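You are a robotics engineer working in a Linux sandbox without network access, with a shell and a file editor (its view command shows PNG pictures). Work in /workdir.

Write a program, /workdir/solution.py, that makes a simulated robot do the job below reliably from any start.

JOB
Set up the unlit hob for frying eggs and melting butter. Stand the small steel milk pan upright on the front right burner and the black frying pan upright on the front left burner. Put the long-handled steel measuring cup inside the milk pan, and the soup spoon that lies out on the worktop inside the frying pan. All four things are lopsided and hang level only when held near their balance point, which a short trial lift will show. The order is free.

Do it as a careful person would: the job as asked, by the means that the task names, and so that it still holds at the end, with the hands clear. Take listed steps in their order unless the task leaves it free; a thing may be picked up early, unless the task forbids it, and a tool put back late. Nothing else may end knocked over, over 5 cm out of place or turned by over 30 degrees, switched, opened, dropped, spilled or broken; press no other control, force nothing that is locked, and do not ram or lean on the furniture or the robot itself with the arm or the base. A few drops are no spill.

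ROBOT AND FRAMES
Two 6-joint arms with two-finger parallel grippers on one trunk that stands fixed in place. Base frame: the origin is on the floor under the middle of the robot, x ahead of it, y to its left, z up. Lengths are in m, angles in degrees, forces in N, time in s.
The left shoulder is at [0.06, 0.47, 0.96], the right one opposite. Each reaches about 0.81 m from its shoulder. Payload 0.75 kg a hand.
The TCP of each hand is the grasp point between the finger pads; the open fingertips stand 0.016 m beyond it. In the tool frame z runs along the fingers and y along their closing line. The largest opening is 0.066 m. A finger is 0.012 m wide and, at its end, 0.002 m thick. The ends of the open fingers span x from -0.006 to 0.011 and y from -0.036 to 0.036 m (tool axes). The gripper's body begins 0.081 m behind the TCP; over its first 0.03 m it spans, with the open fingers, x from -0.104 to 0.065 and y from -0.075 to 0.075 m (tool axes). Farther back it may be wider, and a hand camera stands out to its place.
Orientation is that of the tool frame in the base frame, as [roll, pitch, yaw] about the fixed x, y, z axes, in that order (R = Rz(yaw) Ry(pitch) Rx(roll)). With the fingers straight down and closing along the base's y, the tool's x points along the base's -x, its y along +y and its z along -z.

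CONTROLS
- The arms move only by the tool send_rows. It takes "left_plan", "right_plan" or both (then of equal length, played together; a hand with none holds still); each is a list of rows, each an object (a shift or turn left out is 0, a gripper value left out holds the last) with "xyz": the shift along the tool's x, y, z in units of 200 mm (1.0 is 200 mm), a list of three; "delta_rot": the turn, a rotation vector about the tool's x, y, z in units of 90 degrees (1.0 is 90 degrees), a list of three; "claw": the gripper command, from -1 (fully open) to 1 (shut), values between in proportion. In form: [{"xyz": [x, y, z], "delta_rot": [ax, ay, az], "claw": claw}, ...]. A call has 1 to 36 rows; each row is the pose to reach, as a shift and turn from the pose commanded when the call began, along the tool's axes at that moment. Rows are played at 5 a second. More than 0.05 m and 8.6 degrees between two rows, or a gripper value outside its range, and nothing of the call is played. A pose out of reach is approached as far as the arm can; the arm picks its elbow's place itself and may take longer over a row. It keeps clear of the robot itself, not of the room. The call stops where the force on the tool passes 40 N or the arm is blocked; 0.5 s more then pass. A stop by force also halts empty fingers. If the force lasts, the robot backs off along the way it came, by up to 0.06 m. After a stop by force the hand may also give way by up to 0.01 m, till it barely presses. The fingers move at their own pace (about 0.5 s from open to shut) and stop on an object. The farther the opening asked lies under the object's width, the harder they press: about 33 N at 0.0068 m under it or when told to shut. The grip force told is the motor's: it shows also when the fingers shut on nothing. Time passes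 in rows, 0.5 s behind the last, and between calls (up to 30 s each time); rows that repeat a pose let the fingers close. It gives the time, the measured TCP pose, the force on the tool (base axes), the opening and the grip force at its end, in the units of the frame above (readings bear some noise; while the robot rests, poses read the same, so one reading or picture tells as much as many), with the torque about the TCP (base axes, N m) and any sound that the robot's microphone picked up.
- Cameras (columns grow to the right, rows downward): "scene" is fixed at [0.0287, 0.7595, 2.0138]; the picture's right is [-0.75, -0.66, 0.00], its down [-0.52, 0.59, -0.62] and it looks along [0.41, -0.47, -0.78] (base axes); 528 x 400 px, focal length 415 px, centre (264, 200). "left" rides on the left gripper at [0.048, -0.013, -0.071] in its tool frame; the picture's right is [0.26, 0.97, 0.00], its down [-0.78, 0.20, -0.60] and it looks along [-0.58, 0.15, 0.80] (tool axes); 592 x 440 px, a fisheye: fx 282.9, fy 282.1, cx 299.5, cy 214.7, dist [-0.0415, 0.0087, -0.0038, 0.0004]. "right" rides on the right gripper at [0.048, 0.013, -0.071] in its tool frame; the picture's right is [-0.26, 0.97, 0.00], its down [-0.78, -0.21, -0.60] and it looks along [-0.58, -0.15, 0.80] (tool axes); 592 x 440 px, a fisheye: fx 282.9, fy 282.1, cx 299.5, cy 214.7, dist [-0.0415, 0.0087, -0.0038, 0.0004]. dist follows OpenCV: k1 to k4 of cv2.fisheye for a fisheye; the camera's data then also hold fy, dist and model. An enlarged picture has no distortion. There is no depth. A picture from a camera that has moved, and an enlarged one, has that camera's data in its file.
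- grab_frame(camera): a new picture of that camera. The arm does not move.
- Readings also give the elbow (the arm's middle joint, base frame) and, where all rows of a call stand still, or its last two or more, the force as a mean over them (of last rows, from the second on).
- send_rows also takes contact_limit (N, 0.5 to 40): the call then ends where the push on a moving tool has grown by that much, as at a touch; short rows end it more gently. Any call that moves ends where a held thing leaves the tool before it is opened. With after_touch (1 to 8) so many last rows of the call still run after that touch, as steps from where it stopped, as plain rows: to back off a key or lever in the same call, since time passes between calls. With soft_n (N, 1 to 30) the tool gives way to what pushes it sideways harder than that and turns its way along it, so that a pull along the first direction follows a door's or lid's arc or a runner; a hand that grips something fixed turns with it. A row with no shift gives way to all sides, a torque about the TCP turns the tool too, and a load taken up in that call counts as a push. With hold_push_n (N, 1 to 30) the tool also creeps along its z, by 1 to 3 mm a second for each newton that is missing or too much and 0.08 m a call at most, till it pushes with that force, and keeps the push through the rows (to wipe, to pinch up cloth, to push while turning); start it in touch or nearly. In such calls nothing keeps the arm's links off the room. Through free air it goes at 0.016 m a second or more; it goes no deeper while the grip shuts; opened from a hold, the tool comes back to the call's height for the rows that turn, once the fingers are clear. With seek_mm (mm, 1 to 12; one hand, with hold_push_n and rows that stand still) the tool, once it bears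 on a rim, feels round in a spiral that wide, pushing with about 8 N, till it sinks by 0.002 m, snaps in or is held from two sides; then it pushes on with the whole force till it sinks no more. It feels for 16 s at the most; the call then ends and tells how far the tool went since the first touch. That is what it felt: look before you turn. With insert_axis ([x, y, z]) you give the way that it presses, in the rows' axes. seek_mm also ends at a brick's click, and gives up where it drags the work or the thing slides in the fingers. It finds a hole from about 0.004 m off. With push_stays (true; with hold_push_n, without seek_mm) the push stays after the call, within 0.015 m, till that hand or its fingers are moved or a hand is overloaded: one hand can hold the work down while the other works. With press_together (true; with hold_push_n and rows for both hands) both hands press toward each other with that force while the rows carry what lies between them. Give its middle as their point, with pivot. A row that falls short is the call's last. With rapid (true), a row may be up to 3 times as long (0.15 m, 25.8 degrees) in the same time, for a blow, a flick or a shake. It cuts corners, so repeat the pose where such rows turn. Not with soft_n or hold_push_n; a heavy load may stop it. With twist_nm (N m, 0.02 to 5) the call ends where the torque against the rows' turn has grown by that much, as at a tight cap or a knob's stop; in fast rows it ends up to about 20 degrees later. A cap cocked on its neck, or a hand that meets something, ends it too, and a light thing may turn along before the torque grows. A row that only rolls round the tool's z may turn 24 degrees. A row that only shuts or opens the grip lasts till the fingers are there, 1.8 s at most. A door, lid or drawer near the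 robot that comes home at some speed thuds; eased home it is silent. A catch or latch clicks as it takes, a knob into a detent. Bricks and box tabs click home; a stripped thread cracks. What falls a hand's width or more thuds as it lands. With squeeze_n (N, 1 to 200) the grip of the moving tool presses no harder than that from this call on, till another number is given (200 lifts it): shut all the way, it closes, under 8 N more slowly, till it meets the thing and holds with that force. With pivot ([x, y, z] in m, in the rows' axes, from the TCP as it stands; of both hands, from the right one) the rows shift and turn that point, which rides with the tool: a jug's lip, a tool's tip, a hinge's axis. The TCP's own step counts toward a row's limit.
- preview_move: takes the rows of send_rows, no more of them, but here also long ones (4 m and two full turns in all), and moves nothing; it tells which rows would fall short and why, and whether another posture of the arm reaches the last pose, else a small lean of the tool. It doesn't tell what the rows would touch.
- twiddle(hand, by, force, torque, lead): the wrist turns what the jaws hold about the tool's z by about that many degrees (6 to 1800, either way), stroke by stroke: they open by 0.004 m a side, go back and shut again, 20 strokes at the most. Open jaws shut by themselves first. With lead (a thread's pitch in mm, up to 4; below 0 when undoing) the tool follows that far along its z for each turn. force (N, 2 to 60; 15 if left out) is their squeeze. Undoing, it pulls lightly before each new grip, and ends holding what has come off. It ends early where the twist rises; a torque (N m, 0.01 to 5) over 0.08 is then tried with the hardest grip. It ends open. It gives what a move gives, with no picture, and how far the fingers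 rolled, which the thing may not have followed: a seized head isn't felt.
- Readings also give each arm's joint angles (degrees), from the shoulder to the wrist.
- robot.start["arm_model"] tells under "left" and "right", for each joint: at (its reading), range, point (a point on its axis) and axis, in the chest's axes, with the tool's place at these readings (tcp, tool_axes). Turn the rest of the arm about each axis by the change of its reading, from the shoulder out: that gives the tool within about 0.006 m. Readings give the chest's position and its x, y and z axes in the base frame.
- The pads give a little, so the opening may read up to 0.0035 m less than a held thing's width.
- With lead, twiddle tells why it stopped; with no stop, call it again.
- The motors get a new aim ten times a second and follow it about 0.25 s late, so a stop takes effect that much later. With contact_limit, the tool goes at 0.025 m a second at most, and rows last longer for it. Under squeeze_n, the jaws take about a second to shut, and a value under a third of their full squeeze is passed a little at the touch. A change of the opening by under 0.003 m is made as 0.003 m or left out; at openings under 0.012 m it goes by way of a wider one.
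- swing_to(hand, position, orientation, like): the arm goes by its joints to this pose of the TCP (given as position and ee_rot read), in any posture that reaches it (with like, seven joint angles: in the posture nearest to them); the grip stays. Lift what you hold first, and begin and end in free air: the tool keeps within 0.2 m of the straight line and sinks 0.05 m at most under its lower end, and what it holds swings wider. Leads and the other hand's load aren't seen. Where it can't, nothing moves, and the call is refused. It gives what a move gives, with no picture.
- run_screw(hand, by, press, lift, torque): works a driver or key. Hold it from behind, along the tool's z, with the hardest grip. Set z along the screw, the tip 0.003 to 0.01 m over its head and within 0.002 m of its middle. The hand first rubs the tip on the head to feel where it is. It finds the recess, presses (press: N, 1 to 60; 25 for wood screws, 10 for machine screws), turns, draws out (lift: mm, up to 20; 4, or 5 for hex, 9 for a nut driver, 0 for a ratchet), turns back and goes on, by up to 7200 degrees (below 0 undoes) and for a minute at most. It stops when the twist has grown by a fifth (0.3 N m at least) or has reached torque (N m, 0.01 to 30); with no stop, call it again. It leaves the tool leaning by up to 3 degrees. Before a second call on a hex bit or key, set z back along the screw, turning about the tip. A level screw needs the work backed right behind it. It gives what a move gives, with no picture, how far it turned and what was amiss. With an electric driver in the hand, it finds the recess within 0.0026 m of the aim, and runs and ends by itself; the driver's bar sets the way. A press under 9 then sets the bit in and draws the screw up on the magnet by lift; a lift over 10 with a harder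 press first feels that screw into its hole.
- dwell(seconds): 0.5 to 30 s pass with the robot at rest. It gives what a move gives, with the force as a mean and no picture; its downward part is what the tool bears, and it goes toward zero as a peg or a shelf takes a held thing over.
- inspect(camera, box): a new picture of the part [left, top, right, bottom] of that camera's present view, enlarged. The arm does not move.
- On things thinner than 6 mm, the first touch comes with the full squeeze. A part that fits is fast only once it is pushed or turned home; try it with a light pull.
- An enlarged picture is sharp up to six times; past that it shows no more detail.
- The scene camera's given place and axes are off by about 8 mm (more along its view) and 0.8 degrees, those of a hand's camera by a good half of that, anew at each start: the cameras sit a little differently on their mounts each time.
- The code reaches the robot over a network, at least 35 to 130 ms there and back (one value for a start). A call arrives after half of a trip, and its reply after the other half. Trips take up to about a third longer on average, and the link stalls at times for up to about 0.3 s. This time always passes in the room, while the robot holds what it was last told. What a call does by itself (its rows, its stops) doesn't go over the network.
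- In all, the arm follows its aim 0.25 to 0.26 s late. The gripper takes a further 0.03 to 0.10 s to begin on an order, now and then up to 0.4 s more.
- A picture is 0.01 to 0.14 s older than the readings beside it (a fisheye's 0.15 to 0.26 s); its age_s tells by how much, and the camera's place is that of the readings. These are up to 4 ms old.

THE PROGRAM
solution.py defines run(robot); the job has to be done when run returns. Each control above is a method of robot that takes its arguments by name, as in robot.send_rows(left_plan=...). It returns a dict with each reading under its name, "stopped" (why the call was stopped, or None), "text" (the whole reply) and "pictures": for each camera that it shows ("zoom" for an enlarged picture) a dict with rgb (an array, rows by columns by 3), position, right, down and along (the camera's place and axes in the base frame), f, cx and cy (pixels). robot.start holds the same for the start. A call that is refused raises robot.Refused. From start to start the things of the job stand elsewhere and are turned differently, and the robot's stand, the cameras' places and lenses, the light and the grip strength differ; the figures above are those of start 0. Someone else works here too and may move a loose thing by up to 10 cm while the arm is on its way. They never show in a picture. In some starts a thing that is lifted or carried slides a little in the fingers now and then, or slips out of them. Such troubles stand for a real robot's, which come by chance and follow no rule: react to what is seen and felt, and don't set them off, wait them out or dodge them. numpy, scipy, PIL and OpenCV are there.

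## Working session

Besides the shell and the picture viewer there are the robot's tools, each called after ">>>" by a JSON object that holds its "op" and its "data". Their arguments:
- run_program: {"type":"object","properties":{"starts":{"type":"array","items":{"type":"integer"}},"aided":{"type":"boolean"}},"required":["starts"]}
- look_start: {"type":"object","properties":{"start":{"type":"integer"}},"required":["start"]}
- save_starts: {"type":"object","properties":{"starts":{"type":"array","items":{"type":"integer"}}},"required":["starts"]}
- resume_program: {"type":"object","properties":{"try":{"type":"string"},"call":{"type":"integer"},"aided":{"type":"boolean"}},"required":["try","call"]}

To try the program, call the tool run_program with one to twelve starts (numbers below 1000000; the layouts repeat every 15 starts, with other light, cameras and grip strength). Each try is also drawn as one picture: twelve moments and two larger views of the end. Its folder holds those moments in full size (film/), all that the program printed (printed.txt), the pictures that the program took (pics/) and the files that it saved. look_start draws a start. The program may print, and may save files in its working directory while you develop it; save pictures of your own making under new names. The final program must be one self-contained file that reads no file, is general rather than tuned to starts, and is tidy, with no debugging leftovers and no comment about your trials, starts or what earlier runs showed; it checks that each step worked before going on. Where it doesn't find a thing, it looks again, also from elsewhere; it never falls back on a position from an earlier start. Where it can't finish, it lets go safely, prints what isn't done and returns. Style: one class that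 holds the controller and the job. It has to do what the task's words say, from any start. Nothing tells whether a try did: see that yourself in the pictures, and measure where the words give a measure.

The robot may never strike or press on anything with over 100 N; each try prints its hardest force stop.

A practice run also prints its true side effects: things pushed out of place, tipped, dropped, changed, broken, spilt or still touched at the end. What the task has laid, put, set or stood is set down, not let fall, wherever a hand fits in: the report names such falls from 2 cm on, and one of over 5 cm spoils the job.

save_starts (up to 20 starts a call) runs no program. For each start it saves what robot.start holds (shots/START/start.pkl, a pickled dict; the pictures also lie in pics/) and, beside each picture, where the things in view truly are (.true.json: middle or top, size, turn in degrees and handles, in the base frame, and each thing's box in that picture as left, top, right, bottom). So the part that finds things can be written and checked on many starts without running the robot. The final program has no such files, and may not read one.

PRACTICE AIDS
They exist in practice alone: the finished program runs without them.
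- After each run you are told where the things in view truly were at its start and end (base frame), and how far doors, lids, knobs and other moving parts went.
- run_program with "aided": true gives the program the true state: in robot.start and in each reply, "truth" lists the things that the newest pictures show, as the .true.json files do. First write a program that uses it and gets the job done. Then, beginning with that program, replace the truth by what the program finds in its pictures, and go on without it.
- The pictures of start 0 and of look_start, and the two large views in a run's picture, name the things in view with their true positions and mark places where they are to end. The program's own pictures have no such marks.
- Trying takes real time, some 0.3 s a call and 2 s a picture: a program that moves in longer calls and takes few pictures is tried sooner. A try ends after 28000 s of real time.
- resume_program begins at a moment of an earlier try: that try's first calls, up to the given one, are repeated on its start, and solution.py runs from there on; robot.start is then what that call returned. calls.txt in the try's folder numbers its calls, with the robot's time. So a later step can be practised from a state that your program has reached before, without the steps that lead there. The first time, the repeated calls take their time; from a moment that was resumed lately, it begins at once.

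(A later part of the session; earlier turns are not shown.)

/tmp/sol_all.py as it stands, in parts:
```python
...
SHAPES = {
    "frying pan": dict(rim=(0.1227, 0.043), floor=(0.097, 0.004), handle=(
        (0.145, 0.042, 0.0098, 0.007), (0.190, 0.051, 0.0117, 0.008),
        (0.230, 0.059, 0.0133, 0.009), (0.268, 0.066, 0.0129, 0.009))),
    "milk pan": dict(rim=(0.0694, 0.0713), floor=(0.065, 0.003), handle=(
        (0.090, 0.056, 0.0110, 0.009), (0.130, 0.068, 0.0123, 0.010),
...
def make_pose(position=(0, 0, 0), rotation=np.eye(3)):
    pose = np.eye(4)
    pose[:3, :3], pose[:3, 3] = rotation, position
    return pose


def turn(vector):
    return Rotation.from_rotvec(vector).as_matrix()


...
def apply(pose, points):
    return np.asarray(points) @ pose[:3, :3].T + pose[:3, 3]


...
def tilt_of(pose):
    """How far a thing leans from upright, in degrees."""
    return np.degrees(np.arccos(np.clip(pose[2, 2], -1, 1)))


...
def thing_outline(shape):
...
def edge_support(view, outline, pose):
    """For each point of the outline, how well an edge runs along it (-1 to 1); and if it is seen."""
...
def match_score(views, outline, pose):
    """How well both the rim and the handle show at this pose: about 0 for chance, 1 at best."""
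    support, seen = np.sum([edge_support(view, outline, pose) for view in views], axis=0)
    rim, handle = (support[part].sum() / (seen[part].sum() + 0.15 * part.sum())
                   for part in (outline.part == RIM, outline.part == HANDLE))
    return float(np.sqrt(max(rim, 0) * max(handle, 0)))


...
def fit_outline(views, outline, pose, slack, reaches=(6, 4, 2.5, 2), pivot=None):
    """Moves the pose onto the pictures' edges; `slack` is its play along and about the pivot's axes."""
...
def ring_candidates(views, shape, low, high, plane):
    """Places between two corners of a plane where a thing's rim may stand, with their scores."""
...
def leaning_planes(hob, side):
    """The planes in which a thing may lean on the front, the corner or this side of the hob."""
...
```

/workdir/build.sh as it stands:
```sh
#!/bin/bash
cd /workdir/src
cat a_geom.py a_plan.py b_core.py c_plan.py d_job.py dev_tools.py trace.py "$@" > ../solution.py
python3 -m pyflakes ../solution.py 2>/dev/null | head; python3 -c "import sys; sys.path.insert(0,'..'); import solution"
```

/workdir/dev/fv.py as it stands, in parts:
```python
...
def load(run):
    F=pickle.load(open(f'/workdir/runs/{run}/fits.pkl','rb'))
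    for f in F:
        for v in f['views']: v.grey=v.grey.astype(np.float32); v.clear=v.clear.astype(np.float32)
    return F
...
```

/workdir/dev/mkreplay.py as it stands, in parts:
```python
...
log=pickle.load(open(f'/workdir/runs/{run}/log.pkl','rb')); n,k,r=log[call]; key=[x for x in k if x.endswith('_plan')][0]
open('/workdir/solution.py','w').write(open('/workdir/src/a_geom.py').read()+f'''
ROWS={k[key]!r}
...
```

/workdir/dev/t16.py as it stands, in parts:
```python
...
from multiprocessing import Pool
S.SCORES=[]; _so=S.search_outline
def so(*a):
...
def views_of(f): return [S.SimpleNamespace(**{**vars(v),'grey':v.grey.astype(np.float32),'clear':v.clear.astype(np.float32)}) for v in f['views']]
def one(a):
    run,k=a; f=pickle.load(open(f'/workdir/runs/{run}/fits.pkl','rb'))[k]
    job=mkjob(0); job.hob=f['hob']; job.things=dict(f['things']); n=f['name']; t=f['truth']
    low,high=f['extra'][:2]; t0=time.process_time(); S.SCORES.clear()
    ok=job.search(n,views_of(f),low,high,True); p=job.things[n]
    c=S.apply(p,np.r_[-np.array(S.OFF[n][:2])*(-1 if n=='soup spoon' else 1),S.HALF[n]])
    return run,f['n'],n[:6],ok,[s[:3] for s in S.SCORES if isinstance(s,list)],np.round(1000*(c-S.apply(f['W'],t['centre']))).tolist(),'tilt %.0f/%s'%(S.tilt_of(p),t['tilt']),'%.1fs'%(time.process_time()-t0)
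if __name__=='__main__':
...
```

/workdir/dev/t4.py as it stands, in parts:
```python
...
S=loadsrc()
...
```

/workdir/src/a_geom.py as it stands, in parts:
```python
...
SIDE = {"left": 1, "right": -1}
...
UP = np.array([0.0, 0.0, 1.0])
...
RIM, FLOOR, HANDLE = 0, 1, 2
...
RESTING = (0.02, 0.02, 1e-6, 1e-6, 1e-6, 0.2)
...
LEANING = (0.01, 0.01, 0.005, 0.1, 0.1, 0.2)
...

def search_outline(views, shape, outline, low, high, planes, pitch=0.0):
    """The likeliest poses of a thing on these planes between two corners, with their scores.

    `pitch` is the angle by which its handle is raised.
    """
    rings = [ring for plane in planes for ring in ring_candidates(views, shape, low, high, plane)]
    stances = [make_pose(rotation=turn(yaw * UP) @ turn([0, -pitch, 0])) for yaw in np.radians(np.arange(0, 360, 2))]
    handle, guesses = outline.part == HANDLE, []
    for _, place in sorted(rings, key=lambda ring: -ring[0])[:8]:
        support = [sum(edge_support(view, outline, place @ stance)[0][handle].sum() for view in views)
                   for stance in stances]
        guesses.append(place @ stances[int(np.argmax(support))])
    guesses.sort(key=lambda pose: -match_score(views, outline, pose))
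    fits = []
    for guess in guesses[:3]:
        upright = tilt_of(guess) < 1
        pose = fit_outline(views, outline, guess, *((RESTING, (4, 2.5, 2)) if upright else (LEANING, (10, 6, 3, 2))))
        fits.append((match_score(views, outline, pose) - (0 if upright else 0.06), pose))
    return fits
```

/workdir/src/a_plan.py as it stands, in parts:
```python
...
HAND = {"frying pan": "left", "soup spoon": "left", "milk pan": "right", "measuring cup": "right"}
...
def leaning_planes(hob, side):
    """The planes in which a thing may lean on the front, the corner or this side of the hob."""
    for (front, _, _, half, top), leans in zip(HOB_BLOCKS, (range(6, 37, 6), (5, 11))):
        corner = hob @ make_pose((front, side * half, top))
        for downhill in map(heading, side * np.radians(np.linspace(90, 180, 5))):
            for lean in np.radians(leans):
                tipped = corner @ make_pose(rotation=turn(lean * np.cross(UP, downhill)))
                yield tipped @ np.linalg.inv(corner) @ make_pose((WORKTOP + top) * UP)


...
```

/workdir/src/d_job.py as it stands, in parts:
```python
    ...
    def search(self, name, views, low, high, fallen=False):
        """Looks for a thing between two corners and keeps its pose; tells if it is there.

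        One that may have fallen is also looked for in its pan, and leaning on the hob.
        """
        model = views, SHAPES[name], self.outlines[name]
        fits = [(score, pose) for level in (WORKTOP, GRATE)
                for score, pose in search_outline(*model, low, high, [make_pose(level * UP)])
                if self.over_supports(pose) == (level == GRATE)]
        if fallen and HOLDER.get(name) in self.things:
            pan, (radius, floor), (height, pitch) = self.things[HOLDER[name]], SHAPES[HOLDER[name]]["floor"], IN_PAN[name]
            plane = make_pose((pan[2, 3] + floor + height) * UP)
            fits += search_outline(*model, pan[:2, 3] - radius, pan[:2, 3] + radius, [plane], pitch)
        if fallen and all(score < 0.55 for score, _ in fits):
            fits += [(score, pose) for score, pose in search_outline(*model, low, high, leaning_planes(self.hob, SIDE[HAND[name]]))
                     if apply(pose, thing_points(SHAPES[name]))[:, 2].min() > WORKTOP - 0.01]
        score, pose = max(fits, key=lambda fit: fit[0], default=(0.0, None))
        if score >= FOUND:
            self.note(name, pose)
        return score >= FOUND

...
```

```bash
cd /workdir/dev && sed -i "s/^S.SCORES=\[\];/S.HALF={'frying pan': 0.038, 'milk pan': 0.049, 'measuring cup': 0.026, 'soup spoon': 0.009}; S.SCORES=[];/" t16.py && OMP_NUM_THREADS=1 python3 t16.py 012_start1 012_start4 012_start7 012_start8 012_start10 011_start33 011_start34 011_start35
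```

```text
012_start1 62 frying True [[0.36, 0.29, 0.28], [0.37, 0.24, 0.24], [0.56, 0.56, 0.54]] [1.0, 1.0, -0.0] tilt 18/18 6.3s
012_start1 131 milk p True [[0.68, 0.18, 0.19], [0.33, 0.22, 0.21]] [-2.0, 1.0, 0.0] tilt 0/0 2.0s
012_start1 180 milk p False [[0.26, 0.22, 0.21], [0.31, 0.28, 0.28], [0.15, 0.26, 0.22]] [46.0, 87.0, 86.0] tilt 1/30 5.1s
012_start4 59 frying True [[0.38, 0.34, 0.25], [0.25, 0.24, 0.22], [0.55, 0.54, 0.55]] [1.0, 0.0, 1.0] tilt 16/16 6.5s
012_start4 131 milk p True [[0.68, 0.29, 0.26], [0.22, 0.2, 0.2]] [0.0, -1.0, -0.0] tilt 0/0 2.0s
012_start4 170 milk p True [[0.3, 0.28, 0.31], [0.38, 0.37, 0.23], [0.56, 0.3, 0.27]] [-1.0, 0.0, -0.0] tilt 24/25 5.2s
012_start7 66 frying True [[0.37, 0.34, 0.33], [0.33, 0.25, 0.25], [0.56, 0.55, 0.55]] [24.0, -28.0, -1.0] tilt 19/19 6.3s
012_start7 169 milk p True [[0.26, 0.25, 0.23], [0.25, 0.21, 0.2], [0.62, 0.47, 0.63]] [24.0, -8.0, -1.0] tilt 13/12 5.1s
012_start7 244 milk p True [[0.32, 0.27, 0.25], [0.3, 0.25, 0.22], [0.58, 0.48, 0.58]] [25.0, -8.0, -1.0] tilt 14/12 5.1s
012_start7 278 milk p True [[0.32, 0.26, 0.27], [0.27, 0.24, 0.21], [0.62, 0.5, 0.61]] [24.0, -7.0, -1.0] tilt 12/12 5.1s
012_start8 65 frying True [[0.33, 0.26, 0.25], [0.35, 0.25, 0.26], [0.63, 0.63, 0.49]] [1.0, 0.0, -0.0] tilt 6/5 6.8s
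012_start8 137 milk p False [[0.3, 0.25, 0.22], [0.25, 0.21, 0.2], [0.34, 0.34, 0.18]] [40.0, 52.0, 92.0] tilt 2/33 5.2s
012_start8 196 frying True [[0.31, 0.22, 0.23], [0.62, 0.22, 0.21]] [1.0, -1.0, 0.0] tilt 0/0 2.0s
012_start8 239 frying True [[0.36, 0.31, 0.3], [0.62, 0.32, 0.22]] [1.0, -0.0, 0.0] tilt 0/0 2.0s
012_start8 247 milk p False [[0.27, 0.24, 0.23], [0.19, 0.19, 0.18], [0.34, 0.37, 0.23]] [40.0, 52.0, 92.0] tilt 2/33 5.1s
012_start10 64 frying True [[0.34, 0.24, 0.25], [0.26, 0.2, 0.2], [0.56, 0.51, 0.56]] [1.0, 3.0, -0.0] tilt 17/17 6.8s
012_start10 164 milk p True [[0.67, 0.28, 0.23], [0.28, 0.28, 0.24]] [-1.0, 1.0, -0.0] tilt 0/0 2.0s
012_start10 220 milk p True [[0.34, 0.25, 0.23], [0.57, 0.31, 0.25]] [1.0, 1.0, 0.0] tilt 0/0 2.0s
011_start33 163 milk p True [[0.69, 0.3, 0.32], [0.29, 0.27, 0.24]] [-2.0, 2.0, -0.0] tilt 0/0 2.0s
011_start33 224 milk p True [[0.33, 0.32, 0.27], [0.68, 0.34, 0.37]] [-1.0, 1.0, -0.0] tilt 0/0 2.1s
011_start33 295 measur True [[0.41, 0.33, 0.32], [0.35, 0.34, 0.31], [0.6, 0.21, 0.18]] [-0.0, 2.0, -1.0] tilt 8/9 3.0s
011_start33 324 measur True [[0.39, 0.33, 0.33], [0.35, 0.32, 0.3], [0.6, 0.2, 0.14]] [0.0, 1.0, -1.0] tilt 9/9 3.0s
011_start33 353 measur True [[0.39, 0.32, 0.33], [0.32, 0.33, 0.3], [0.6, 0.19, 0.18]] [-0.0, 1.0, -1.0] tilt 8/9 2.8s
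011_start34 53 frying True [[0.53, 0.29, 0.27], [0.26, 0.23, 0.23], [0.5, 0.5, 0.49]] [0.0, -1.0, -0.0] tilt 0/0 6.1s
011_start34 118 soup s True [[0.7, 0.3, 0.3], [0.27, 0.27, 0.23], []] [2.0, -1.0, -0.0] tilt 0/0 1.9s
011_start34 160 soup s True [[0.37, 0.3, 0.32], [0.58, 0.31, 0.28], [0.56, 0.29, 0.29]] [1.0, 1.0, -5.0] tilt 0/17 2.7s
```

```bash
cd /workdir/dev && cat > t17.py <<'E'
from t16 import *
for run,n in (('012_start1',180),('012_start8',137),('012_start8',247),('012_start4',170)):
    f=[f for f in pickle.load(open(f'/workdir/runs/{run}/fits.pkl','rb')) if f['kind']=='search' and f['n']==n][0]
    V=views_of(f); sh=S.SHAPES[f['name']]; o=S.thing_outline(sh); low,high=f['extra'][:2]; c=S.apply(f['W'],f['truth']['centre'])
    R=[(sc,k,p) for k,pl in enumerate(S.leaning_planes(f['hob'],-1)) for sc,p in S.ring_candidates(V,sh,low,high,pl)]
    R.sort(key=lambda r:-r[0]); print(run,n,len(R),'truth in hob',np.round(S.apply(np.linalg.inv(f['hob']),c),3))
    st=[S.make_pose(rotation=S.turn(y*S.UP)) for y in np.radians(np.arange(0,360,2))]
    for i,(sc,k,p) in enumerate(R[:40]):
        sup=[sum(S.edge_support(v,o,p@s)[0][o.part==S.HANDLE].sum() for v in V) for s in st]; g=p@st[int(np.argmax(sup))]
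        q=S.fit_outline(V,o,g,S.LEANING,(10,6,3,2)); m=S.match_score(V,o,q)
        e=np.linalg.norm(S.apply(q,(.075,-.0035,.049))-c)
        if i<3 or e<.01: print('  ',i,'ring %.2f plane %d tilt %.0f guess %.2f fit %.2f err %.0f'%(sc,k,S.tilt_of(p),S.match_score(V,o,g),m,1000*e))
E
OMP_NUM_THREADS=1 python3 t17.py
```

```text
012_start1 180 2725 truth in hob [-0.104 -0.42   0.042]
   0 ring 0.32 plane 26 tilt 18 guess 0.32 fit 0.32 err 261
   1 ring 0.31 plane 19 tilt 12 guess 0.31 fit 0.28 err 260
   2 ring 0.31 plane 19 tilt 12 guess 0.22 fit 0.22 err 189
   10 ring 0.28 plane 5 tilt 36 guess 0.45 fit 0.60 err 3
   13 ring 0.27 plane 4 tilt 30 guess 0.39 fit 0.60 err 1
012_start8 137 2406 truth in hob [-0.152 -0.396  0.04 ]
   0 ring 0.37 plane 10 tilt 30 guess 0.35 fit 0.40 err 19
   1 ring 0.31 plane 31 tilt 11 guess 0.25 fit 0.28 err 19
   2 ring 0.31 plane 9 tilt 24 guess 0.26 fit 0.29 err 35
012_start8 247 2367 truth in hob [-0.152 -0.396  0.04 ]
   0 ring 0.41 plane 10 tilt 30 guess 0.36 fit 0.40 err 17
   1 ring 0.34 plane 9 tilt 24 guess 0.29 fit 0.35 err 25
   2 ring 0.32 plane 10 tilt 30 guess 0.32 fit 0.29 err 39
   8 ring 0.30 plane 33 tilt 11 guess 0.26 fit 0.36 err 8
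   12 ring 0.28 plane 30 tilt 5 guess 0.27 fit 0.28 err 9
   14 ring 0.28 plane 35 tilt 11 guess 0.29 fit 0.33 err 8
   21 ring 0.27 plane 34 tilt 5 guess 0.26 fit 0.25 err 9
012_start4 170 2780 truth in hob [-0.056 -0.438  0.043]
   0 ring 0.44 plane 4 tilt 30 guess 0.45 fit 0.62 err 1
   1 ring 0.35 plane 7 tilt 12 guess 0.32 fit 0.34 err 256
   2 ring 0.34 plane 0 tilt 6 guess 0.24 fit 0.23 err 186
   4 ring 0.34 plane 5 tilt 36 guess 0.31 fit 0.42 err 6
   13 ring 0.31 plane 33 tilt 11 guess 0.26 fit 0.24 err 9
   34 ring 0.27 plane 31 tilt 11 guess 0.27 fit 0.32 err 5
```

```bash
cd /workdir && python3 - <<'E'
g = 'src/a_geom.py'
s = open(g).read()
i = s.index("def search_outline(")
s = s[:i] + '''def point_handle(views, outline, place, pitch):
    """The pose at this place whose handle, raised by `pitch`, runs best along the pictures' edges."""
    poses = [place @ make_pose(rotation=turn(yaw * UP) @ turn([0, -pitch, 0]))
             for yaw in np.radians(np.arange(0, 360, 2))]
    return max(poses, key=lambda pose: sum(
        edge_support(view, outline, pose)[0][outline.part == HANDLE].sum() for view in views))


def search_outline(views, shape, outline, low, high, planes, pitch=0.0):
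    """The likeliest poses of a thing on these planes between two corners, with their scores."""
    rings = [ring for plane in planes for ring in ring_candidates(views, shape, low, high, plane)]
    rings.sort(key=lambda ring: -ring[0])
    guesses = [point_handle(views, outline, place, pitch) for _, place in rings[:8 + len(planes) // 3]]
    guesses.sort(key=lambda pose: -match_score(views, outline, pose))
    fits = []
    for guess in guesses[:3 + len(planes) // 15]:
        upright = tilt_of(guess) < 1
        pose = fit_outline(views, outline, guess, *((RESTING, (4, 2.5, 2)) if upright else (LEANING, (10, 6, 3, 2))))
        fits.append((match_score(views, outline, pose) - (0 if upright else 0.06), pose))
    return fits
'''
open(g, 'w').write(s)
p='src/a_plan.py'; s=open(p).read()
s=s.replace("np.linspace(90, 180, 5)","np.linspace(90, 180, 7)").replace("range(6, 37, 6)","range(5, 41, 5)"); open(p,'w').write(s)
p='src/d_job.py'; s=open(p).read()
s=s.replace("leaning_planes(self.hob, SIDE[HAND[name]])","list(leaning_planes(self.hob, SIDE[HAND[name]]))"); open(p,'w').write(s)
E
cd dev; sed -i 's/\[s\[:3\] for s in S.SCORES/[s[:7] for s in S.SCORES/' t16.py; OMP_NUM_THREADS=1 python3 t16.py 012_start1 012_start4 012_start7 012_start8 012_start10 | grep -v "tilt 0/0"
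```

```text
012_start1 62 frying True [[0.36, 0.29, 0.28], [0.37, 0.24, 0.24], [0.56, 0.55, 0.55, 0.43, 0.44, 0.58, 0.37]] [1.0, 1.0, -0.0] tilt 18/18 11.9s
012_start1 180 milk p True [[0.26, 0.22, 0.21], [0.31, 0.28, 0.28], [0.54, 0.35, 0.18, 0.35, 0.19, 0.18, 0.24]] [1.0, 0.0, -2.0] tilt 30/30 9.5s
012_start4 59 frying True [[0.38, 0.34, 0.25], [0.25, 0.24, 0.22], [0.54, 0.55, 0.55, 0.55, 0.54, 0.54, 0.54]] [1.0, 0.0, 1.0] tilt 16/16 12.2s
012_start4 170 milk p True [[0.3, 0.28, 0.31], [0.38, 0.37, 0.23], [0.56, 0.3, 0.27, 0.31, 0.29, 0.45, 0.25]] [-1.0, 0.0, -0.0] tilt 24/25 9.5s
012_start7 66 frying True [[0.37, 0.34, 0.33], [0.33, 0.25, 0.25], [0.56, 0.55, 0.56, 0.55, 0.56, 0.52, 0.55]] [24.0, -28.0, -1.0] tilt 19/19 12.6s
012_start7 169 milk p True [[0.26, 0.25, 0.23], [0.25, 0.21, 0.2], [0.62, 0.44, 0.61, 0.42, 0.5, 0.38, 0.47]] [24.0, -8.0, -1.0] tilt 13/12 9.7s
012_start7 244 milk p True [[0.32, 0.27, 0.25], [0.3, 0.25, 0.22], [0.58, 0.43, 0.47, 0.37, 0.36, 0.64, 0.53]] [24.0, -8.0, -1.0] tilt 12/12 9.9s
012_start7 278 milk p True [[0.32, 0.26, 0.27], [0.27, 0.24, 0.21], [0.62, 0.4, 0.45, 0.5, 0.6, 0.37, 0.62]] [24.0, -7.0, -1.0] tilt 12/12 9.7s
012_start8 65 frying True [[0.33, 0.26, 0.25], [0.35, 0.25, 0.26], [0.54, 0.63, 0.63, 0.63, 0.63, 0.49, 0.62]] [1.0, 0.0, -0.0] tilt 6/5 12.4s
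012_start8 137 milk p False [[0.3, 0.25, 0.22], [0.25, 0.21, 0.2], [0.34, 0.29, 0.39, 0.28, 0.34, 0.29, 0.3]] [40.0, 52.0, 92.0] tilt 2/33 10.2s
012_start8 247 milk p True [[0.27, 0.24, 0.23], [0.19, 0.19, 0.18], [0.32, 0.47, 0.35, 0.31, 0.33, 0.29, 0.28]] [-1.0, 2.0, 2.0] tilt 34/33 10.0s
012_start10 64 frying True [[0.34, 0.24, 0.25], [0.26, 0.2, 0.2], [0.56, 0.56, 0.48, 0.56, 0.56, 0.51, 0.33]] [1.0, 3.0, -0.0] tilt 17/17 13.0s
```

```bash
cd /workdir && ./build.sh
```

```text
(no output)
```

>>> {"op": "run_program", "data": {"starts": [36,37,38,39,40,41,42,43,44], "aided": true}}

```text
start 36: the program ran to its end; ended at 255 s after 278 calls; force stops 0; side effects: none; picture: runs/013_start36/film.png
truly, at the start (base frame, m): milk pan middle [0.407, -0.466, 0.959], turned -178.0 degrees; front right burner top [0.585, -0.21, 0.957], turned -90.0 degrees; frying pan middle [0.55, 0.597, 0.948], turned 90.0 degrees; front left burner top [0.585, 0.24, 0.957], turned -90.0 degrees; measuring cup middle [0.375, -0.674, 0.936], turned -170.0 degrees; soup spoon middle [0.339, 0.714, 0.919], turned 98.0 degrees; front left burner knob middle [0.448, 0.147, 0.93], turned to 0.0 degrees (shut 0.0, open 180.0); back left burner knob middle [0.448, 0.081, 0.93], turned to 0.0 degrees (shut 0.0, open 180.0); middle burner knob middle [0.448, 0.015, 0.93], turned to 0.0 degrees (shut 0.0, open 180.0); back right burner knob middle [0.448, -0.051, 0.93], turned to 0.0 degrees (shut 0.0, open 180.0); oven function knob middle [0.316, 0.085, 0.812], turned to -0.0 degrees (shut 0.0, open 180.0); front left burner cap middle [0.585, 0.24, 0.938], turned -90.0 degrees; front right burner knob middle [0.448, -0.117, 0.93], turned to 0.0 degrees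 (shut 0.0, open 180.0); oven temperature knob middle [0.316, -0.105, 0.812], turned to -0.0 degrees (shut 0.0, open 290.0); left pan support middle [0.69, 0.238, 0.938], turned -90.0 degrees; kettle switch middle [0.672, -0.633, 0.948], turned to 0.0 degrees (shut 0.0, open 14.0)
truly, at the end (base frame, m): milk pan middle [0.51, -0.208, 1.006], turned 179.0 degrees; frying pan middle [0.586, 0.318, 0.995], turned 90.0 degrees; front left burner top [0.585, 0.24, 0.957], turned -90.0 degrees; measuring cup middle [0.557, -0.238, 1.0], turned -139.0 degrees; soup spoon middle [0.576, 0.242, 0.971], turned -16.0 degrees; oven temperature knob middle [0.316, -0.105, 0.812], turned to -0.0 degrees (shut 0.0, open 290.0); front right burner knob middle [0.448, -0.117, 0.93], turned to 0.0 degrees (shut 0.0, open 180.0); front left burner knob middle [0.448, 0.147, 0.93], turned to 0.0 degrees (shut 0.0, open 180.0); back left burner knob middle [0.448, 0.081, 0.93], turned to 0.0 degrees (shut 0.0, open 180.0); back right burner knob middle [0.448, -0.051, 0.93], turned to 0.0 degrees (shut 0.0, open 180.0)
truly, parts that move: front left burner knob turns from 0 (shut) to 180 (open) degrees: 0 at the start, 0 to 0 on the way, 0 at the end; back left burner knob turns from 0 (shut) to 180 (open) degrees: 0 at the start, 0 to 0 on the way, 0 at the end; middle burner knob turns from 0 (shut) to 180 (open) degrees: 0 at the start, 0 to 0 on the way, 0 at the end; back right burner knob turns from 0 (shut) to 180 (open) degrees: 0 at the start, 0 to 0 on the way, 0 at the end; oven function knob turns from 0 (shut) to 180 (open) degrees: -0 at the start, -0 to -0 on the way, -0 at the end; front right burner knob turns from 0 (shut) to 180 (open) degrees: 0 at the start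, 0 to 0 on the way, 0 at the end; oven temperature knob turns from 0 (shut) to 290 (open) degrees: -0 at the start, -0 to -0 on the way, -0 at the end; kettle switch turns from 0 (shut) to 14 (open) degrees: 0 at the start, 0 to 0 on the way, 0 at the end

start 37: the program ran to its end; ended at 233 s after 272 calls; force stops 0; side effects: none; picture: runs/013_start37/film.png
truly, at the start (base frame, m): milk pan middle [0.398, -0.477, 0.959], turned 178.0 degrees; front right burner top [0.585, -0.26, 0.957], turned -90.0 degrees; frying pan middle [0.55, 0.547, 0.948], turned 90.0 degrees; front left burner top [0.585, 0.19, 0.957], turned -90.0 degrees; measuring cup middle [0.471, -0.762, 0.936], turned -47.0 degrees; soup spoon middle [0.348, 0.62, 0.919], turned 85.0 degrees; back right burner knob middle [0.448, -0.101, 0.93], turned to 0.0 degrees (shut 0.0, open 180.0); front right burner knob middle [0.448, -0.167, 0.93], turned to 0.0 degrees (shut 0.0, open 180.0); front left burner knob middle [0.448, 0.097, 0.93], turned to 0.0 degrees (shut 0.0, open 180.0); middle burner knob middle [0.448, -0.035, 0.93], turned to 0.0 degrees (shut 0.0, open 180.0); back left burner knob middle [0.448, 0.031, 0.93], turned to 0.0 degrees (shut 0.0, open 180.0); oven temperature knob middle [0.316, -0.155, 0.812], turned to -0.0 degrees (shut 0.0, open 290.0); oven function knob middle [0.316, 0.035, 0.812], turned to -0.0 degrees (shut 0.0, open 180.0); front left burner cap middle [0.585, 0.19, 0.938], turned -90.0 degrees; front right burner cap middle [0.585, -0.26, 0.938], turned -90.0 degrees
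truly, at the end (base frame, m): milk pan middle [0.497, -0.253, 1.006], turned 169.0 degrees; front right burner top [0.585, -0.26, 0.957], turned -90.0 degrees; frying pan middle [0.587, 0.267, 0.995], turned 89.0 degrees; front left burner top [0.585, 0.19, 0.957], turned -90.0 degrees; measuring cup middle [0.602, -0.251, 1.0], turned 16.0 degrees; soup spoon middle [0.578, 0.189, 0.971], turned -30.0 degrees; oven temperature knob middle [0.316, -0.155, 0.812], turned to -0.0 degrees (shut 0.0, open 290.0); front right burner knob middle [0.448, -0.167, 0.93], turned to 0.0 degrees (shut 0.0, open 180.0); back right burner knob middle [0.448, -0.101, 0.93], turned to 0.0 degrees (shut 0.0, open 180.0); oven function knob middle [0.316, 0.035, 0.812], turned to -0.0 degrees (shut 0.0, open 180.0); front left burner knob middle [0.448, 0.097, 0.93], turned to 0.0 degrees (shut 0.0, open 180.0); middle burner knob middle [0.448, -0.035, 0.93], turned to 0.0 degrees (shut 0.0, open 180.0)
truly, parts that move: back right burner knob turns from 0 (shut) to 180 (open) degrees: 0 at the start, 0 to 0 on the way, 0 at the end; front right burner knob turns from 0 (shut) to 180 (open) degrees: 0 at the start, 0 to 0 on the way, 0 at the end; front left burner knob turns from 0 (shut) to 180 (open) degrees: 0 at the start, 0 to 0 on the way, 0 at the end; middle burner knob turns from 0 (shut) to 180 (open) degrees: 0 at the start, 0 to 0 on the way, 0 at the end; back left burner knob turns from 0 (shut) to 180 (open) degrees: 0 at the start, 0 to 0 on the way, 0 at the end; oven temperature knob turns from 0 (shut) to 290 (open) degrees: -0 at the start, -0 to -0 on the way, -0 at the end; oven function knob turns from 0 (shut) to 180 (open) degrees: -0 at the start, -0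 to -0 on the way, -0 at the end; built-in fridge door turns from 0 (shut) to 90 (open) degrees: 0 at the start, 0 to 0 on the way, 0 at the end
fail track measuring cup t 218

start 38: the program ran to its end; ended at 243 s after 262 calls; force stops 0; side effects: none; picture: runs/013_start38/film.png
truly, at the start (base frame, m): milk pan middle [0.389, -0.55, 0.959], turned -177.0 degrees; front right burner top [0.535, -0.31, 0.957], turned -90.0 degrees; frying pan middle [0.436, 0.404, 0.948], turned 175.0 degrees; front left burner top [0.535, 0.14, 0.957], turned -90.0 degrees; measuring cup middle [0.367, -0.718, 0.936], turned -166.0 degrees; soup spoon middle [0.37, 0.6, 0.919], turned 0.0 degrees; back right burner knob middle [0.398, -0.151, 0.93], turned to 0.0 degrees (shut 0.0, open 180.0); middle burner knob middle [0.398, -0.085, 0.93], turned to 0.0 degrees (shut 0.0, open 180.0); front right burner knob middle [0.398, -0.217, 0.93], turned to 0.0 degrees (shut 0.0, open 180.0); back left burner knob middle [0.398, -0.019, 0.93], turned to 0.0 degrees (shut 0.0, open 180.0); front left burner knob middle [0.398, 0.047, 0.93], turned to 0.0 degrees (shut 0.0, open 180.0); oven temperature knob middle [0.266, -0.205, 0.812], turned to -0.0 degrees (shut 0.0, open 290.0); oven function knob middle [0.266, -0.015, 0.812], turned to -0.0 degrees (shut 0.0, open 180.0); front right burner cap middle [0.535, -0.31, 0.938], turned -90.0 degrees
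truly, at the end (base frame, m): milk pan middle [0.459, -0.307, 1.006], turned 179.0 degrees; front right burner top [0.535, -0.31, 0.957], turned -90.0 degrees; frying pan middle [0.456, 0.143, 0.995], turned 179.0 degrees; front left burner top [0.535, 0.14, 0.957], turned -90.0 degrees; measuring cup middle [0.503, -0.339, 1.001], turned -135.0 degrees; soup spoon middle [0.532, 0.141, 0.971], turned -16.0 degrees; oven temperature knob middle [0.266, -0.205, 0.812], turned to -0.0 degrees (shut 0.0, open 290.0); front right burner knob middle [0.398, -0.217, 0.93], turned to 0.0 degrees (shut 0.0, open 180.0); back right burner knob middle [0.398, -0.151, 0.93], turned to 0.0 degrees (shut 0.0, open 180.0); middle burner knob middle [0.398, -0.085, 0.93], turned to 0.0 degrees (shut 0.0, open 180.0); front left burner knob middle [0.398, 0.047, 0.93], turned to 0.0 degrees (shut 0.0, open 180.0); back left burner knob middle [0.398, -0.019, 0.93], turned to 0.0 degrees (shut 0.0, open 180.0)
truly, parts that move: back right burner knob turns from 0 (shut) to 180 (open) degrees: 0 at the start, 0 to 0 on the way, 0 at the end; middle burner knob turns from 0 (shut) to 180 (open) degrees: 0 at the start, 0 to 0 on the way, 0 at the end; front right burner knob turns from 0 (shut) to 180 (open) degrees: 0 at the start, 0 to 0 on the way, 0 at the end; back left burner knob turns from 0 (shut) to 180 (open) degrees: 0 at the start, 0 to 0 on the way, 0 at the end; front left burner knob turns from 0 (shut) to 180 (open) degrees: 0 at the start, 0 to 0 on the way, 0 at the end; oven temperature knob turns from 0 (shut) to 290 (open) degrees: -0 at the start, -0 to -0 on the way, -0 at the end; oven function knob turns from 0 (shut) to 180 (open) degrees: -0 at the start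, -0 to -0 on the way, -0 at the end; built-in fridge door turns from 0 (shut) to 90 (open) degrees: 0 at the start, 0 to 0 on the way, 0 at the end
fail search milk pan t 173

start 39: the program ran to its end; ended at 261 s after 273 calls; force stops 0; side effects: none; picture: runs/013_start39/film.png
truly, at the start (base frame, m): milk pan middle [0.309, -0.407, 0.959], turned 95.0 degrees; front right burner top [0.535, -0.26, 0.957], turned -90.0 degrees; frying pan middle [0.5, 0.547, 0.948], turned 90.0 degrees; front left burner top [0.535, 0.19, 0.957], turned -90.0 degrees; measuring cup middle [0.328, -0.816, 0.936], turned -110.0 degrees; soup spoon middle [0.298, 0.609, 0.919], turned -79.0 degrees; front left burner knob middle [0.398, 0.097, 0.93], turned to 0.0 degrees (shut 0.0, open 180.0); back right burner knob middle [0.398, -0.101, 0.93], turned to 0.0 degrees (shut 0.0, open 180.0); front right burner knob middle [0.398, -0.167, 0.93], turned to 0.0 degrees (shut 0.0, open 180.0); back left burner knob middle [0.398, 0.031, 0.93], turned to 0.0 degrees (shut 0.0, open 180.0); middle burner knob middle [0.398, -0.035, 0.93], turned to 0.0 degrees (shut 0.0, open 180.0); oven temperature knob middle [0.266, -0.155, 0.812], turned to 0.0 degrees (shut 0.0, open 290.0); oven function knob middle [0.266, 0.035, 0.812], turned to -0.0 degrees (shut 0.0, open 180.0); front left burner cap middle [0.535, 0.19, 0.938], turned -90.0 degrees; front right burner cap middle [0.535, -0.26, 0.938], turned -90.0 degrees; left pan support middle [0.64, 0.188, 0.938], turned -90.0 degrees
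truly, at the end (base frame, m): milk pan middle [0.46, -0.258, 1.006], turned 180.0 degrees; frying pan middle [0.529, 0.274, 0.995], turned 87.0 degrees; front left burner top [0.535, 0.19, 0.957], turned -90.0 degrees; measuring cup middle [0.506, -0.284, 1.0], turned -120.0 degrees; soup spoon middle [0.526, 0.2, 0.971], turned -80.0 degrees; oven temperature knob middle [0.266, -0.155, 0.812], turned to 0.0 degrees (shut 0.0, open 290.0); front right burner knob middle [0.398, -0.167, 0.93], turned to 0.0 degrees (shut 0.0, open 180.0); front left burner knob middle [0.398, 0.097, 0.93], turned to 0.0 degrees (shut 0.0, open 180.0); back right burner knob middle [0.398, -0.101, 0.93], turned to 0.0 degrees (shut 0.0, open 180.0); back left burner knob middle [0.398, 0.031, 0.93], turned to 0.0 degrees (shut 0.0, open 180.0); middle burner knob middle [0.398, -0.035, 0.93], turned to 0.0 degrees (shut 0.0, open 180.0)
truly, parts that move: front left burner knob turns from 0 (shut) to 180 (open) degrees: 0 at the start, 0 to 0 on the way, 0 at the end; back right burner knob turns from 0 (shut) to 180 (open) degrees: 0 at the start, 0 to 0 on the way, 0 at the end; front right burner knob turns from 0 (shut) to 180 (open) degrees: 0 at the start, 0 to 0 on the way, 0 at the end; back left burner knob turns from 0 (shut) to 180 (open) degrees: 0 at the start, 0 to 0 on the way, 0 at the end; middle burner knob turns from 0 (shut) to 180 (open) degrees: 0 at the start, 0 to 0 on the way, 0 at the end; oven temperature knob turns from 0 (shut) to 290 (open) degrees: 0 at the start, 0 to 0 on the way, 0 at the end; oven function knob turns from 0 (shut) to 180 (open) degrees: -0 at the start, -0 to -0 on the way, -0 at the end; built-in fridge door turns from 0 (shut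) to 90 (open) degrees: 0 at the start, 0 to 0 on the way, 0 at the end
fail search milk pan t 184
fail search milk pan t 242

start 40: the program ran to its end; ended at 248 s after 274 calls; force stops 0; side effects: none; picture: runs/013_start40/film.png
truly, at the start (base frame, m): milk pan middle [0.473, -0.425, 0.959], turned 90.0 degrees; front right burner top [0.585, -0.26, 0.957], turned -90.0 degrees; frying pan middle [0.55, 0.547, 0.948], turned 90.0 degrees; front left burner top [0.585, 0.19, 0.957], turned -90.0 degrees; measuring cup middle [0.488, -0.706, 0.936], turned 108.0 degrees; soup spoon middle [0.356, 0.671, 0.919], turned 103.0 degrees; front left burner knob middle [0.448, 0.097, 0.93], turned to 0.0 degrees (shut 0.0, open 180.0); back left burner knob middle [0.448, 0.031, 0.93], turned to 0.0 degrees (shut 0.0, open 180.0); back right burner knob middle [0.448, -0.101, 0.93], turned to 0.0 degrees (shut 0.0, open 180.0); front right burner knob middle [0.448, -0.167, 0.93], turned to 0.0 degrees (shut 0.0, open 180.0); middle burner knob middle [0.448, -0.035, 0.93], turned to 0.0 degrees (shut 0.0, open 180.0); oven temperature knob middle [0.316, -0.155, 0.812], turned to -0.0 degrees (shut 0.0, open 290.0); oven function knob middle [0.316, 0.035, 0.812], turned to -0.0 degrees (shut 0.0, open 180.0); front left burner cap middle [0.585, 0.19, 0.938], turned -90.0 degrees; front right burner cap middle [0.585, -0.26, 0.938], turned -90.0 degrees
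truly, at the end (base frame, m): milk pan middle [0.589, -0.184, 1.006], turned 89.0 degrees; front right burner top [0.585, -0.26, 0.957], turned -90.0 degrees; frying pan middle [0.585, 0.265, 0.995], turned 89.0 degrees; front left burner top [0.585, 0.19, 0.957], turned -90.0 degrees; measuring cup middle [0.55, -0.267, 1.0], turned -163.0 degrees; soup spoon middle [0.573, 0.183, 0.971], turned 149.0 degrees; oven temperature knob middle [0.316, -0.155, 0.812], turned to -0.0 degrees (shut 0.0, open 290.0); front right burner knob middle [0.448, -0.167, 0.93], turned to 0.0 degrees (shut 0.0, open 180.0); back right burner knob middle [0.448, -0.101, 0.93], turned to 0.0 degrees (shut 0.0, open 180.0); front left burner knob middle [0.448, 0.097, 0.93], turned to 0.0 degrees (shut 0.0, open 180.0); middle burner knob middle [0.448, -0.035, 0.93], turned to 0.0 degrees (shut 0.0, open 180.0); back left burner knob middle [0.448, 0.031, 0.93], turned to 0.0 degrees (shut 0.0, open 180.0)
truly, parts that move: front left burner knob turns from 0 (shut) to 180 (open) degrees: 0 at the start, 0 to 0 on the way, 0 at the end; back left burner knob turns from 0 (shut) to 180 (open) degrees: 0 at the start, 0 to 0 on the way, 0 at the end; back right burner knob turns from 0 (shut) to 180 (open) degrees: 0 at the start, 0 to 0 on the way, 0 at the end; front right burner knob turns from 0 (shut) to 180 (open) degrees: 0 at the start, 0 to 0 on the way, 0 at the end; middle burner knob turns from 0 (shut) to 180 (open) degrees: 0 at the start, 0 to 0 on the way, 0 at the end; oven temperature knob turns from 0 (shut) to 290 (open) degrees: -0 at the start, -0 to -0 on the way, -0 at the end; oven function knob turns from 0 (shut) to 180 (open) degrees: -0 at the start, -0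 to -0 on the way, -0 at the end; kettle switch turns from 0 (shut) to 14 (open) degrees: 0 at the start, 0 to 0 on the way, 0 at the end

start 41: the program ran to its end; ended at 242 s after 269 calls; force stops 0; side effects: none; picture: runs/013_start41/film.png
truly, at the start (base frame, m): milk pan middle [0.416, -0.51, 0.959], turned 174.0 degrees; front right burner top [0.585, -0.26, 0.957], turned -90.0 degrees; frying pan middle [0.55, 0.547, 0.948], turned 90.0 degrees; front left burner top [0.585, 0.19, 0.957], turned -90.0 degrees; measuring cup middle [0.368, -0.732, 0.936], turned 156.0 degrees; soup spoon middle [0.341, 0.562, 0.919], turned -77.0 degrees; front right burner knob middle [0.448, -0.167, 0.93], turned to 0.0 degrees (shut 0.0, open 180.0); back right burner knob middle [0.448, -0.101, 0.93], turned to 0.0 degrees (shut 0.0, open 180.0); front left burner knob middle [0.448, 0.097, 0.93], turned to 0.0 degrees (shut 0.0, open 180.0); back left burner knob middle [0.448, 0.031, 0.93], turned to 0.0 degrees (shut 0.0, open 180.0); middle burner knob middle [0.448, -0.035, 0.93], turned to 0.0 degrees (shut 0.0, open 180.0); oven temperature knob middle [0.316, -0.155, 0.812], turned to -0.0 degrees (shut 0.0, open 290.0); oven function knob middle [0.316, 0.035, 0.812], turned to -0.0 degrees (shut 0.0, open 180.0); front right burner cap middle [0.585, -0.26, 0.938], turned -90.0 degrees; front left burner cap middle [0.585, 0.19, 0.938], turned -90.0 degrees; right pan support middle [0.69, -0.258, 0.938], turned -90.0 degrees
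truly, at the end (base frame, m): milk pan middle [0.504, -0.258, 1.006], turned -179.0 degrees; front right burner top [0.585, -0.26, 0.957], turned -90.0 degrees; frying pan middle [0.586, 0.253, 0.995], turned 79.0 degrees; front left burner top [0.585, 0.19, 0.957], turned -90.0 degrees; measuring cup middle [0.553, -0.288, 1.0], turned -134.0 degrees; soup spoon middle [0.569, 0.18, 0.971], turned -26.0 degrees; oven temperature knob middle [0.316, -0.155, 0.812], turned to -0.0 degrees (shut 0.0, open 290.0); front right burner knob middle [0.448, -0.167, 0.93], turned to 0.0 degrees (shut 0.0, open 180.0); back right burner knob middle [0.448, -0.101, 0.93], turned to 0.0 degrees (shut 0.0, open 180.0); oven function knob middle [0.316, 0.035, 0.812], turned to -0.0 degrees (shut 0.0, open 180.0); front left burner knob middle [0.448, 0.097, 0.93], turned to 0.0 degrees (shut 0.0, open 180.0); middle burner knob middle [0.448, -0.035, 0.93], turned to 0.0 degrees (shut 0.0, open 180.0)
truly, parts that move: front right burner knob turns from 0 (shut) to 180 (open) degrees: 0 at the start, 0 to 0 on the way, 0 at the end; back right burner knob turns from 0 (shut) to 180 (open) degrees: 0 at the start, 0 to 0 on the way, 0 at the end; front left burner knob turns from 0 (shut) to 180 (open) degrees: 0 at the start, 0 to 0 on the way, 0 at the end; back left burner knob turns from 0 (shut) to 180 (open) degrees: 0 at the start, 0 to 0 on the way, 0 at the end; middle burner knob turns from 0 (shut) to 180 (open) degrees: 0 at the start, 0 to 0 on the way, 0 at the end; oven temperature knob turns from 0 (shut) to 290 (open) degrees: -0 at the start, -0 to -0 on the way, -0 at the end; oven function knob turns from 0 (shut) to 180 (open) degrees: -0 at the start,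 -0 to -0 on the way, -0 at the end; built-in fridge door turns from 0 (shut) to 90 (open) degrees: 0 at the start, 0 to 0 on the way, 0 at the end

start 42: the program ran to its end; ended at 269 s after 291 calls; force stops 0; side effects: none; picture: runs/013_start42/film.png
truly, at the start (base frame, m): milk pan middle [0.394, -0.491, 0.959], turned -169.0 degrees; front right burner top [0.585, -0.26, 0.957], turned -90.0 degrees; frying pan middle [0.55, 0.547, 0.948], turned 90.0 degrees; front left burner top [0.585, 0.19, 0.957], turned -90.0 degrees; measuring cup middle [0.49, -0.702, 0.936], turned -100.0 degrees; soup spoon middle [0.378, 0.681, 0.919], turned -90.0 degrees; front left burner knob middle [0.448, 0.097, 0.93], turned to 0.0 degrees (shut 0.0, open 180.0); back right burner knob middle [0.448, -0.101, 0.93], turned to 0.0 degrees (shut 0.0, open 180.0); front right burner knob middle [0.448, -0.167, 0.93], turned to 0.0 degrees (shut 0.0, open 180.0); back left burner knob middle [0.448, 0.031, 0.93], turned to 0.0 degrees (shut 0.0, open 180.0); middle burner knob middle [0.448, -0.035, 0.93], turned to 0.0 degrees (shut 0.0, open 180.0); oven temperature knob middle [0.316, -0.155, 0.812], turned to 0.0 degrees (shut 0.0, open 290.0); oven function knob middle [0.316, 0.035, 0.812], turned to 0.0 degrees (shut 0.0, open 180.0); front left burner cap middle [0.585, 0.19, 0.938], turned -90.0 degrees; front right burner cap middle [0.585, -0.26, 0.938], turned -90.0 degrees
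truly, at the end (base frame, m): milk pan middle [0.504, -0.257, 1.006], turned -180.0 degrees; front right burner top [0.585, -0.26, 0.957], turned -90.0 degrees; frying pan middle [0.586, 0.264, 0.995], turned 88.0 degrees; front left burner top [0.585, 0.19, 0.957], turned -90.0 degrees; measuring cup middle [0.602, -0.254, 0.999], turned 13.0 degrees; soup spoon middle [0.584, 0.187, 0.971], turned -31.0 degrees; oven temperature knob middle [0.316, -0.155, 0.812], turned to 0.0 degrees (shut 0.0, open 290.0); front right burner knob middle [0.448, -0.167, 0.93], turned to 0.0 degrees (shut 0.0, open 180.0); front left burner knob middle [0.448, 0.097, 0.93], turned to 0.0 degrees (shut 0.0, open 180.0); back right burner knob middle [0.448, -0.101, 0.93], turned to 0.0 degrees (shut 0.0, open 180.0)
truly, parts that move: front left burner knob turns from 0 (shut) to 180 (open) degrees: 0 at the start, 0 to 0 on the way, 0 at the end; back right burner knob turns from 0 (shut) to 180 (open) degrees: 0 at the start, 0 to 0 on the way, 0 at the end; front right burner knob turns from 0 (shut) to 180 (open) degrees: 0 at the start, 0 to 0 on the way, 0 at the end; back left burner knob turns from 0 (shut) to 180 (open) degrees: 0 at the start, 0 to 0 on the way, 0 at the end; middle burner knob turns from 0 (shut) to 180 (open) degrees: 0 at the start, 0 to 0 on the way, 0 at the end; oven temperature knob turns from 0 (shut) to 290 (open) degrees: 0 at the start, 0 to 0 on the way, 0 at the end; oven function knob turns from 0 (shut) to 180 (open) degrees: 0 at the start, 0 to 0 on the way, 0 at the end; built-in fridge door turns from 0 (shut) to 90 (open) degrees: 0 at the start, 0 to 0 on the way, 0 at the end
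fail track milk pan t 140
fail reach milk pan t 140
fail search milk pan t 233
fail search frying pan t 250

start 43: the program ran to its end; ended at 242 s after 269 calls; force stops 0; side effects: none; picture: runs/013_start43/film.png
truly, at the start (base frame, m): milk pan middle [0.423, -0.475, 0.959], turned 90.0 degrees; front right burner top [0.535, -0.31, 0.957], turned -90.0 degrees; frying pan middle [0.5, 0.497, 0.948], turned 90.0 degrees; front left burner top [0.535, 0.14, 0.957], turned -90.0 degrees; measuring cup middle [0.342, -0.72, 0.936], turned -1.0 degrees; soup spoon middle [0.316, 0.601, 0.919], turned -74.0 degrees; front right burner knob middle [0.398, -0.217, 0.93], turned to 0.0 degrees (shut 0.0, open 180.0); front left burner knob middle [0.398, 0.047, 0.93], turned to 0.0 degrees (shut 0.0, open 180.0); back right burner knob middle [0.398, -0.151, 0.93], turned to 0.0 degrees (shut 0.0, open 180.0); back left burner knob middle [0.398, -0.019, 0.93], turned to 0.0 degrees (shut 0.0, open 180.0); middle burner knob middle [0.398, -0.085, 0.93], turned to 0.0 degrees (shut 0.0, open 180.0); front left burner cap middle [0.535, 0.14, 0.938], turned -90.0 degrees; oven temperature knob middle [0.266, -0.205, 0.812], turned to -0.0 degrees (shut 0.0, open 290.0); oven function knob middle [0.266, -0.015, 0.812], turned to -0.0 degrees (shut 0.0, open 180.0); front right burner cap middle [0.535, -0.31, 0.938], turned -90.0 degrees; left pan support middle [0.64, 0.138, 0.938], turned -90.0 degrees
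truly, at the end (base frame, m): milk pan middle [0.452, -0.307, 1.006], turned 179.0 degrees; front right burner top [0.535, -0.31, 0.957], turned -90.0 degrees; frying pan middle [0.536, 0.217, 0.995], turned 88.0 degrees; front left burner top [0.535, 0.14, 0.957], turned -90.0 degrees; measuring cup middle [0.55, -0.31, 0.999], turned 0.0 degrees; soup spoon middle [0.537, 0.141, 0.971], turned -30.0 degrees; oven temperature knob middle [0.266, -0.205, 0.812], turned to -0.0 degrees (shut 0.0, open 290.0); front right burner knob middle [0.398, -0.217, 0.93], turned to 0.0 degrees (shut 0.0, open 180.0); back right burner knob middle [0.398, -0.151, 0.93], turned to 0.0 degrees (shut 0.0, open 180.0); middle burner knob middle [0.398, -0.085, 0.93], turned to 0.0 degrees (shut 0.0, open 180.0); front left burner knob middle [0.398, 0.047, 0.93], turned to 0.0 degrees (shut 0.0, open 180.0); back left burner knob middle [0.398, -0.019, 0.93], turned to 0.0 degrees (shut 0.0, open 180.0)
truly, parts that move: front right burner knob turns from 0 (shut) to 180 (open) degrees: 0 at the start, 0 to 0 on the way, 0 at the end; front left burner knob turns from 0 (shut) to 180 (open) degrees: 0 at the start, 0 to 0 on the way, 0 at the end; back right burner knob turns from 0 (shut) to 180 (open) degrees: 0 at the start, 0 to 0 on the way, 0 at the end; back left burner knob turns from 0 (shut) to 180 (open) degrees: 0 at the start, 0 to 0 on the way, 0 at the end; middle burner knob turns from 0 (shut) to 180 (open) degrees: 0 at the start, 0 to 0 on the way, 0 at the end; oven temperature knob turns from 0 (shut) to 290 (open) degrees: -0 at the start, -0 to -0 on the way, -0 at the end; oven function knob turns from 0 (shut) to 180 (open) degrees: -0 at the start, -0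 to -0 on the way, -0 at the end; built-in fridge door turns from 0 (shut) to 90 (open) degrees: 0 at the start, 0 to 0 on the way, 0 at the end
fail search milk pan t 221

start 44: the program ran to its end; ended at 254 s after 264 calls; force stops 0; side effects: none; picture: runs/013_start44/film.png
truly, at the start (base frame, m): milk pan middle [0.423, -0.375, 0.959], turned 90.0 degrees; front right burner top [0.535, -0.21, 0.957], turned -90.0 degrees; frying pan middle [0.5, 0.597, 0.948], turned 90.0 degrees; front left burner top [0.535, 0.24, 0.957], turned -90.0 degrees; measuring cup middle [0.41, -0.609, 0.936], turned 27.0 degrees; soup spoon middle [0.37, 0.7, 0.919], turned 0.0 degrees; front right burner knob middle [0.398, -0.117, 0.93], turned to 0.0 degrees (shut 0.0, open 180.0); back right burner knob middle [0.398, -0.051, 0.93], turned to 0.0 degrees (shut 0.0, open 180.0); front left burner knob middle [0.398, 0.147, 0.93], turned to 0.0 degrees (shut 0.0, open 180.0); back left burner knob middle [0.398, 0.081, 0.93], turned to 0.0 degrees (shut 0.0, open 180.0); middle burner knob middle [0.398, 0.015, 0.93], turned to 0.0 degrees (shut 0.0, open 180.0); oven function knob middle [0.266, 0.085, 0.812], turned to 0.0 degrees (shut 0.0, open 180.0); oven temperature knob middle [0.266, -0.105, 0.812], turned to 0.0 degrees (shut 0.0, open 290.0); front right burner cap middle [0.535, -0.21, 0.938], turned -90.0 degrees; front left burner cap middle [0.535, 0.24, 0.938], turned -90.0 degrees; right pan support middle [0.64, -0.208, 0.938], turned -90.0 degrees
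truly, at the end (base frame, m): milk pan middle [0.457, -0.207, 1.006], turned 176.0 degrees; front right burner top [0.535, -0.21, 0.957], turned -90.0 degrees; frying pan middle [0.534, 0.314, 0.995], turned 88.0 degrees; front left burner top [0.535, 0.24, 0.957], turned -90.0 degrees; measuring cup middle [0.554, -0.208, 0.999], turned 15.0 degrees; soup spoon middle [0.53, 0.241, 0.971], turned -2.0 degrees; front left burner knob middle [0.398, 0.147, 0.93], turned to 0.0 degrees (shut 0.0, open 180.0); oven temperature knob middle [0.266, -0.105, 0.812], turned to 0.0 degrees (shut 0.0, open 290.0); front right burner knob middle [0.398, -0.117, 0.93], turned to 0.0 degrees (shut 0.0, open 180.0); back left burner knob middle [0.398, 0.081, 0.93], turned to 0.0 degrees (shut 0.0, open 180.0); back right burner knob middle [0.398, -0.051, 0.93], turned to 0.0 degrees (shut 0.0, open 180.0); middle burner knob middle [0.398, 0.015, 0.93], turned to 0.0 degrees (shut 0.0, open 180.0)
truly, parts that move: front right burner knob turns from 0 (shut) to 180 (open) degrees: 0 at the start, 0 to 0 on the way, 0 at the end; back right burner knob turns from 0 (shut) to 180 (open) degrees: 0 at the start, 0 to 0 on the way, 0 at the end; front left burner knob turns from 0 (shut) to 180 (open) degrees: 0 at the start, 0 to 0 on the way, 0 at the end; back left burner knob turns from 0 (shut) to 180 (open) degrees: 0 at the start, 0 to 0 on the way, 0 at the end; middle burner knob turns from 0 (shut) to 180 (open) degrees: 0 at the start, 0 to 0 on the way, 0 at the end; oven function knob turns from 0 (shut) to 180 (open) degrees: 0 at the start, 0 to 0 on the way, 0 at the end; oven temperature knob turns from 0 (shut) to 290 (open) degrees: 0 at the start, 0 to 0 on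 the way, 0 at the end; built-in fridge door turns from 0 (shut) to 90 (open) degrees: 0 at the start, 0 to 0 on the way, 0 at the end
fail search milk pan t 186
```

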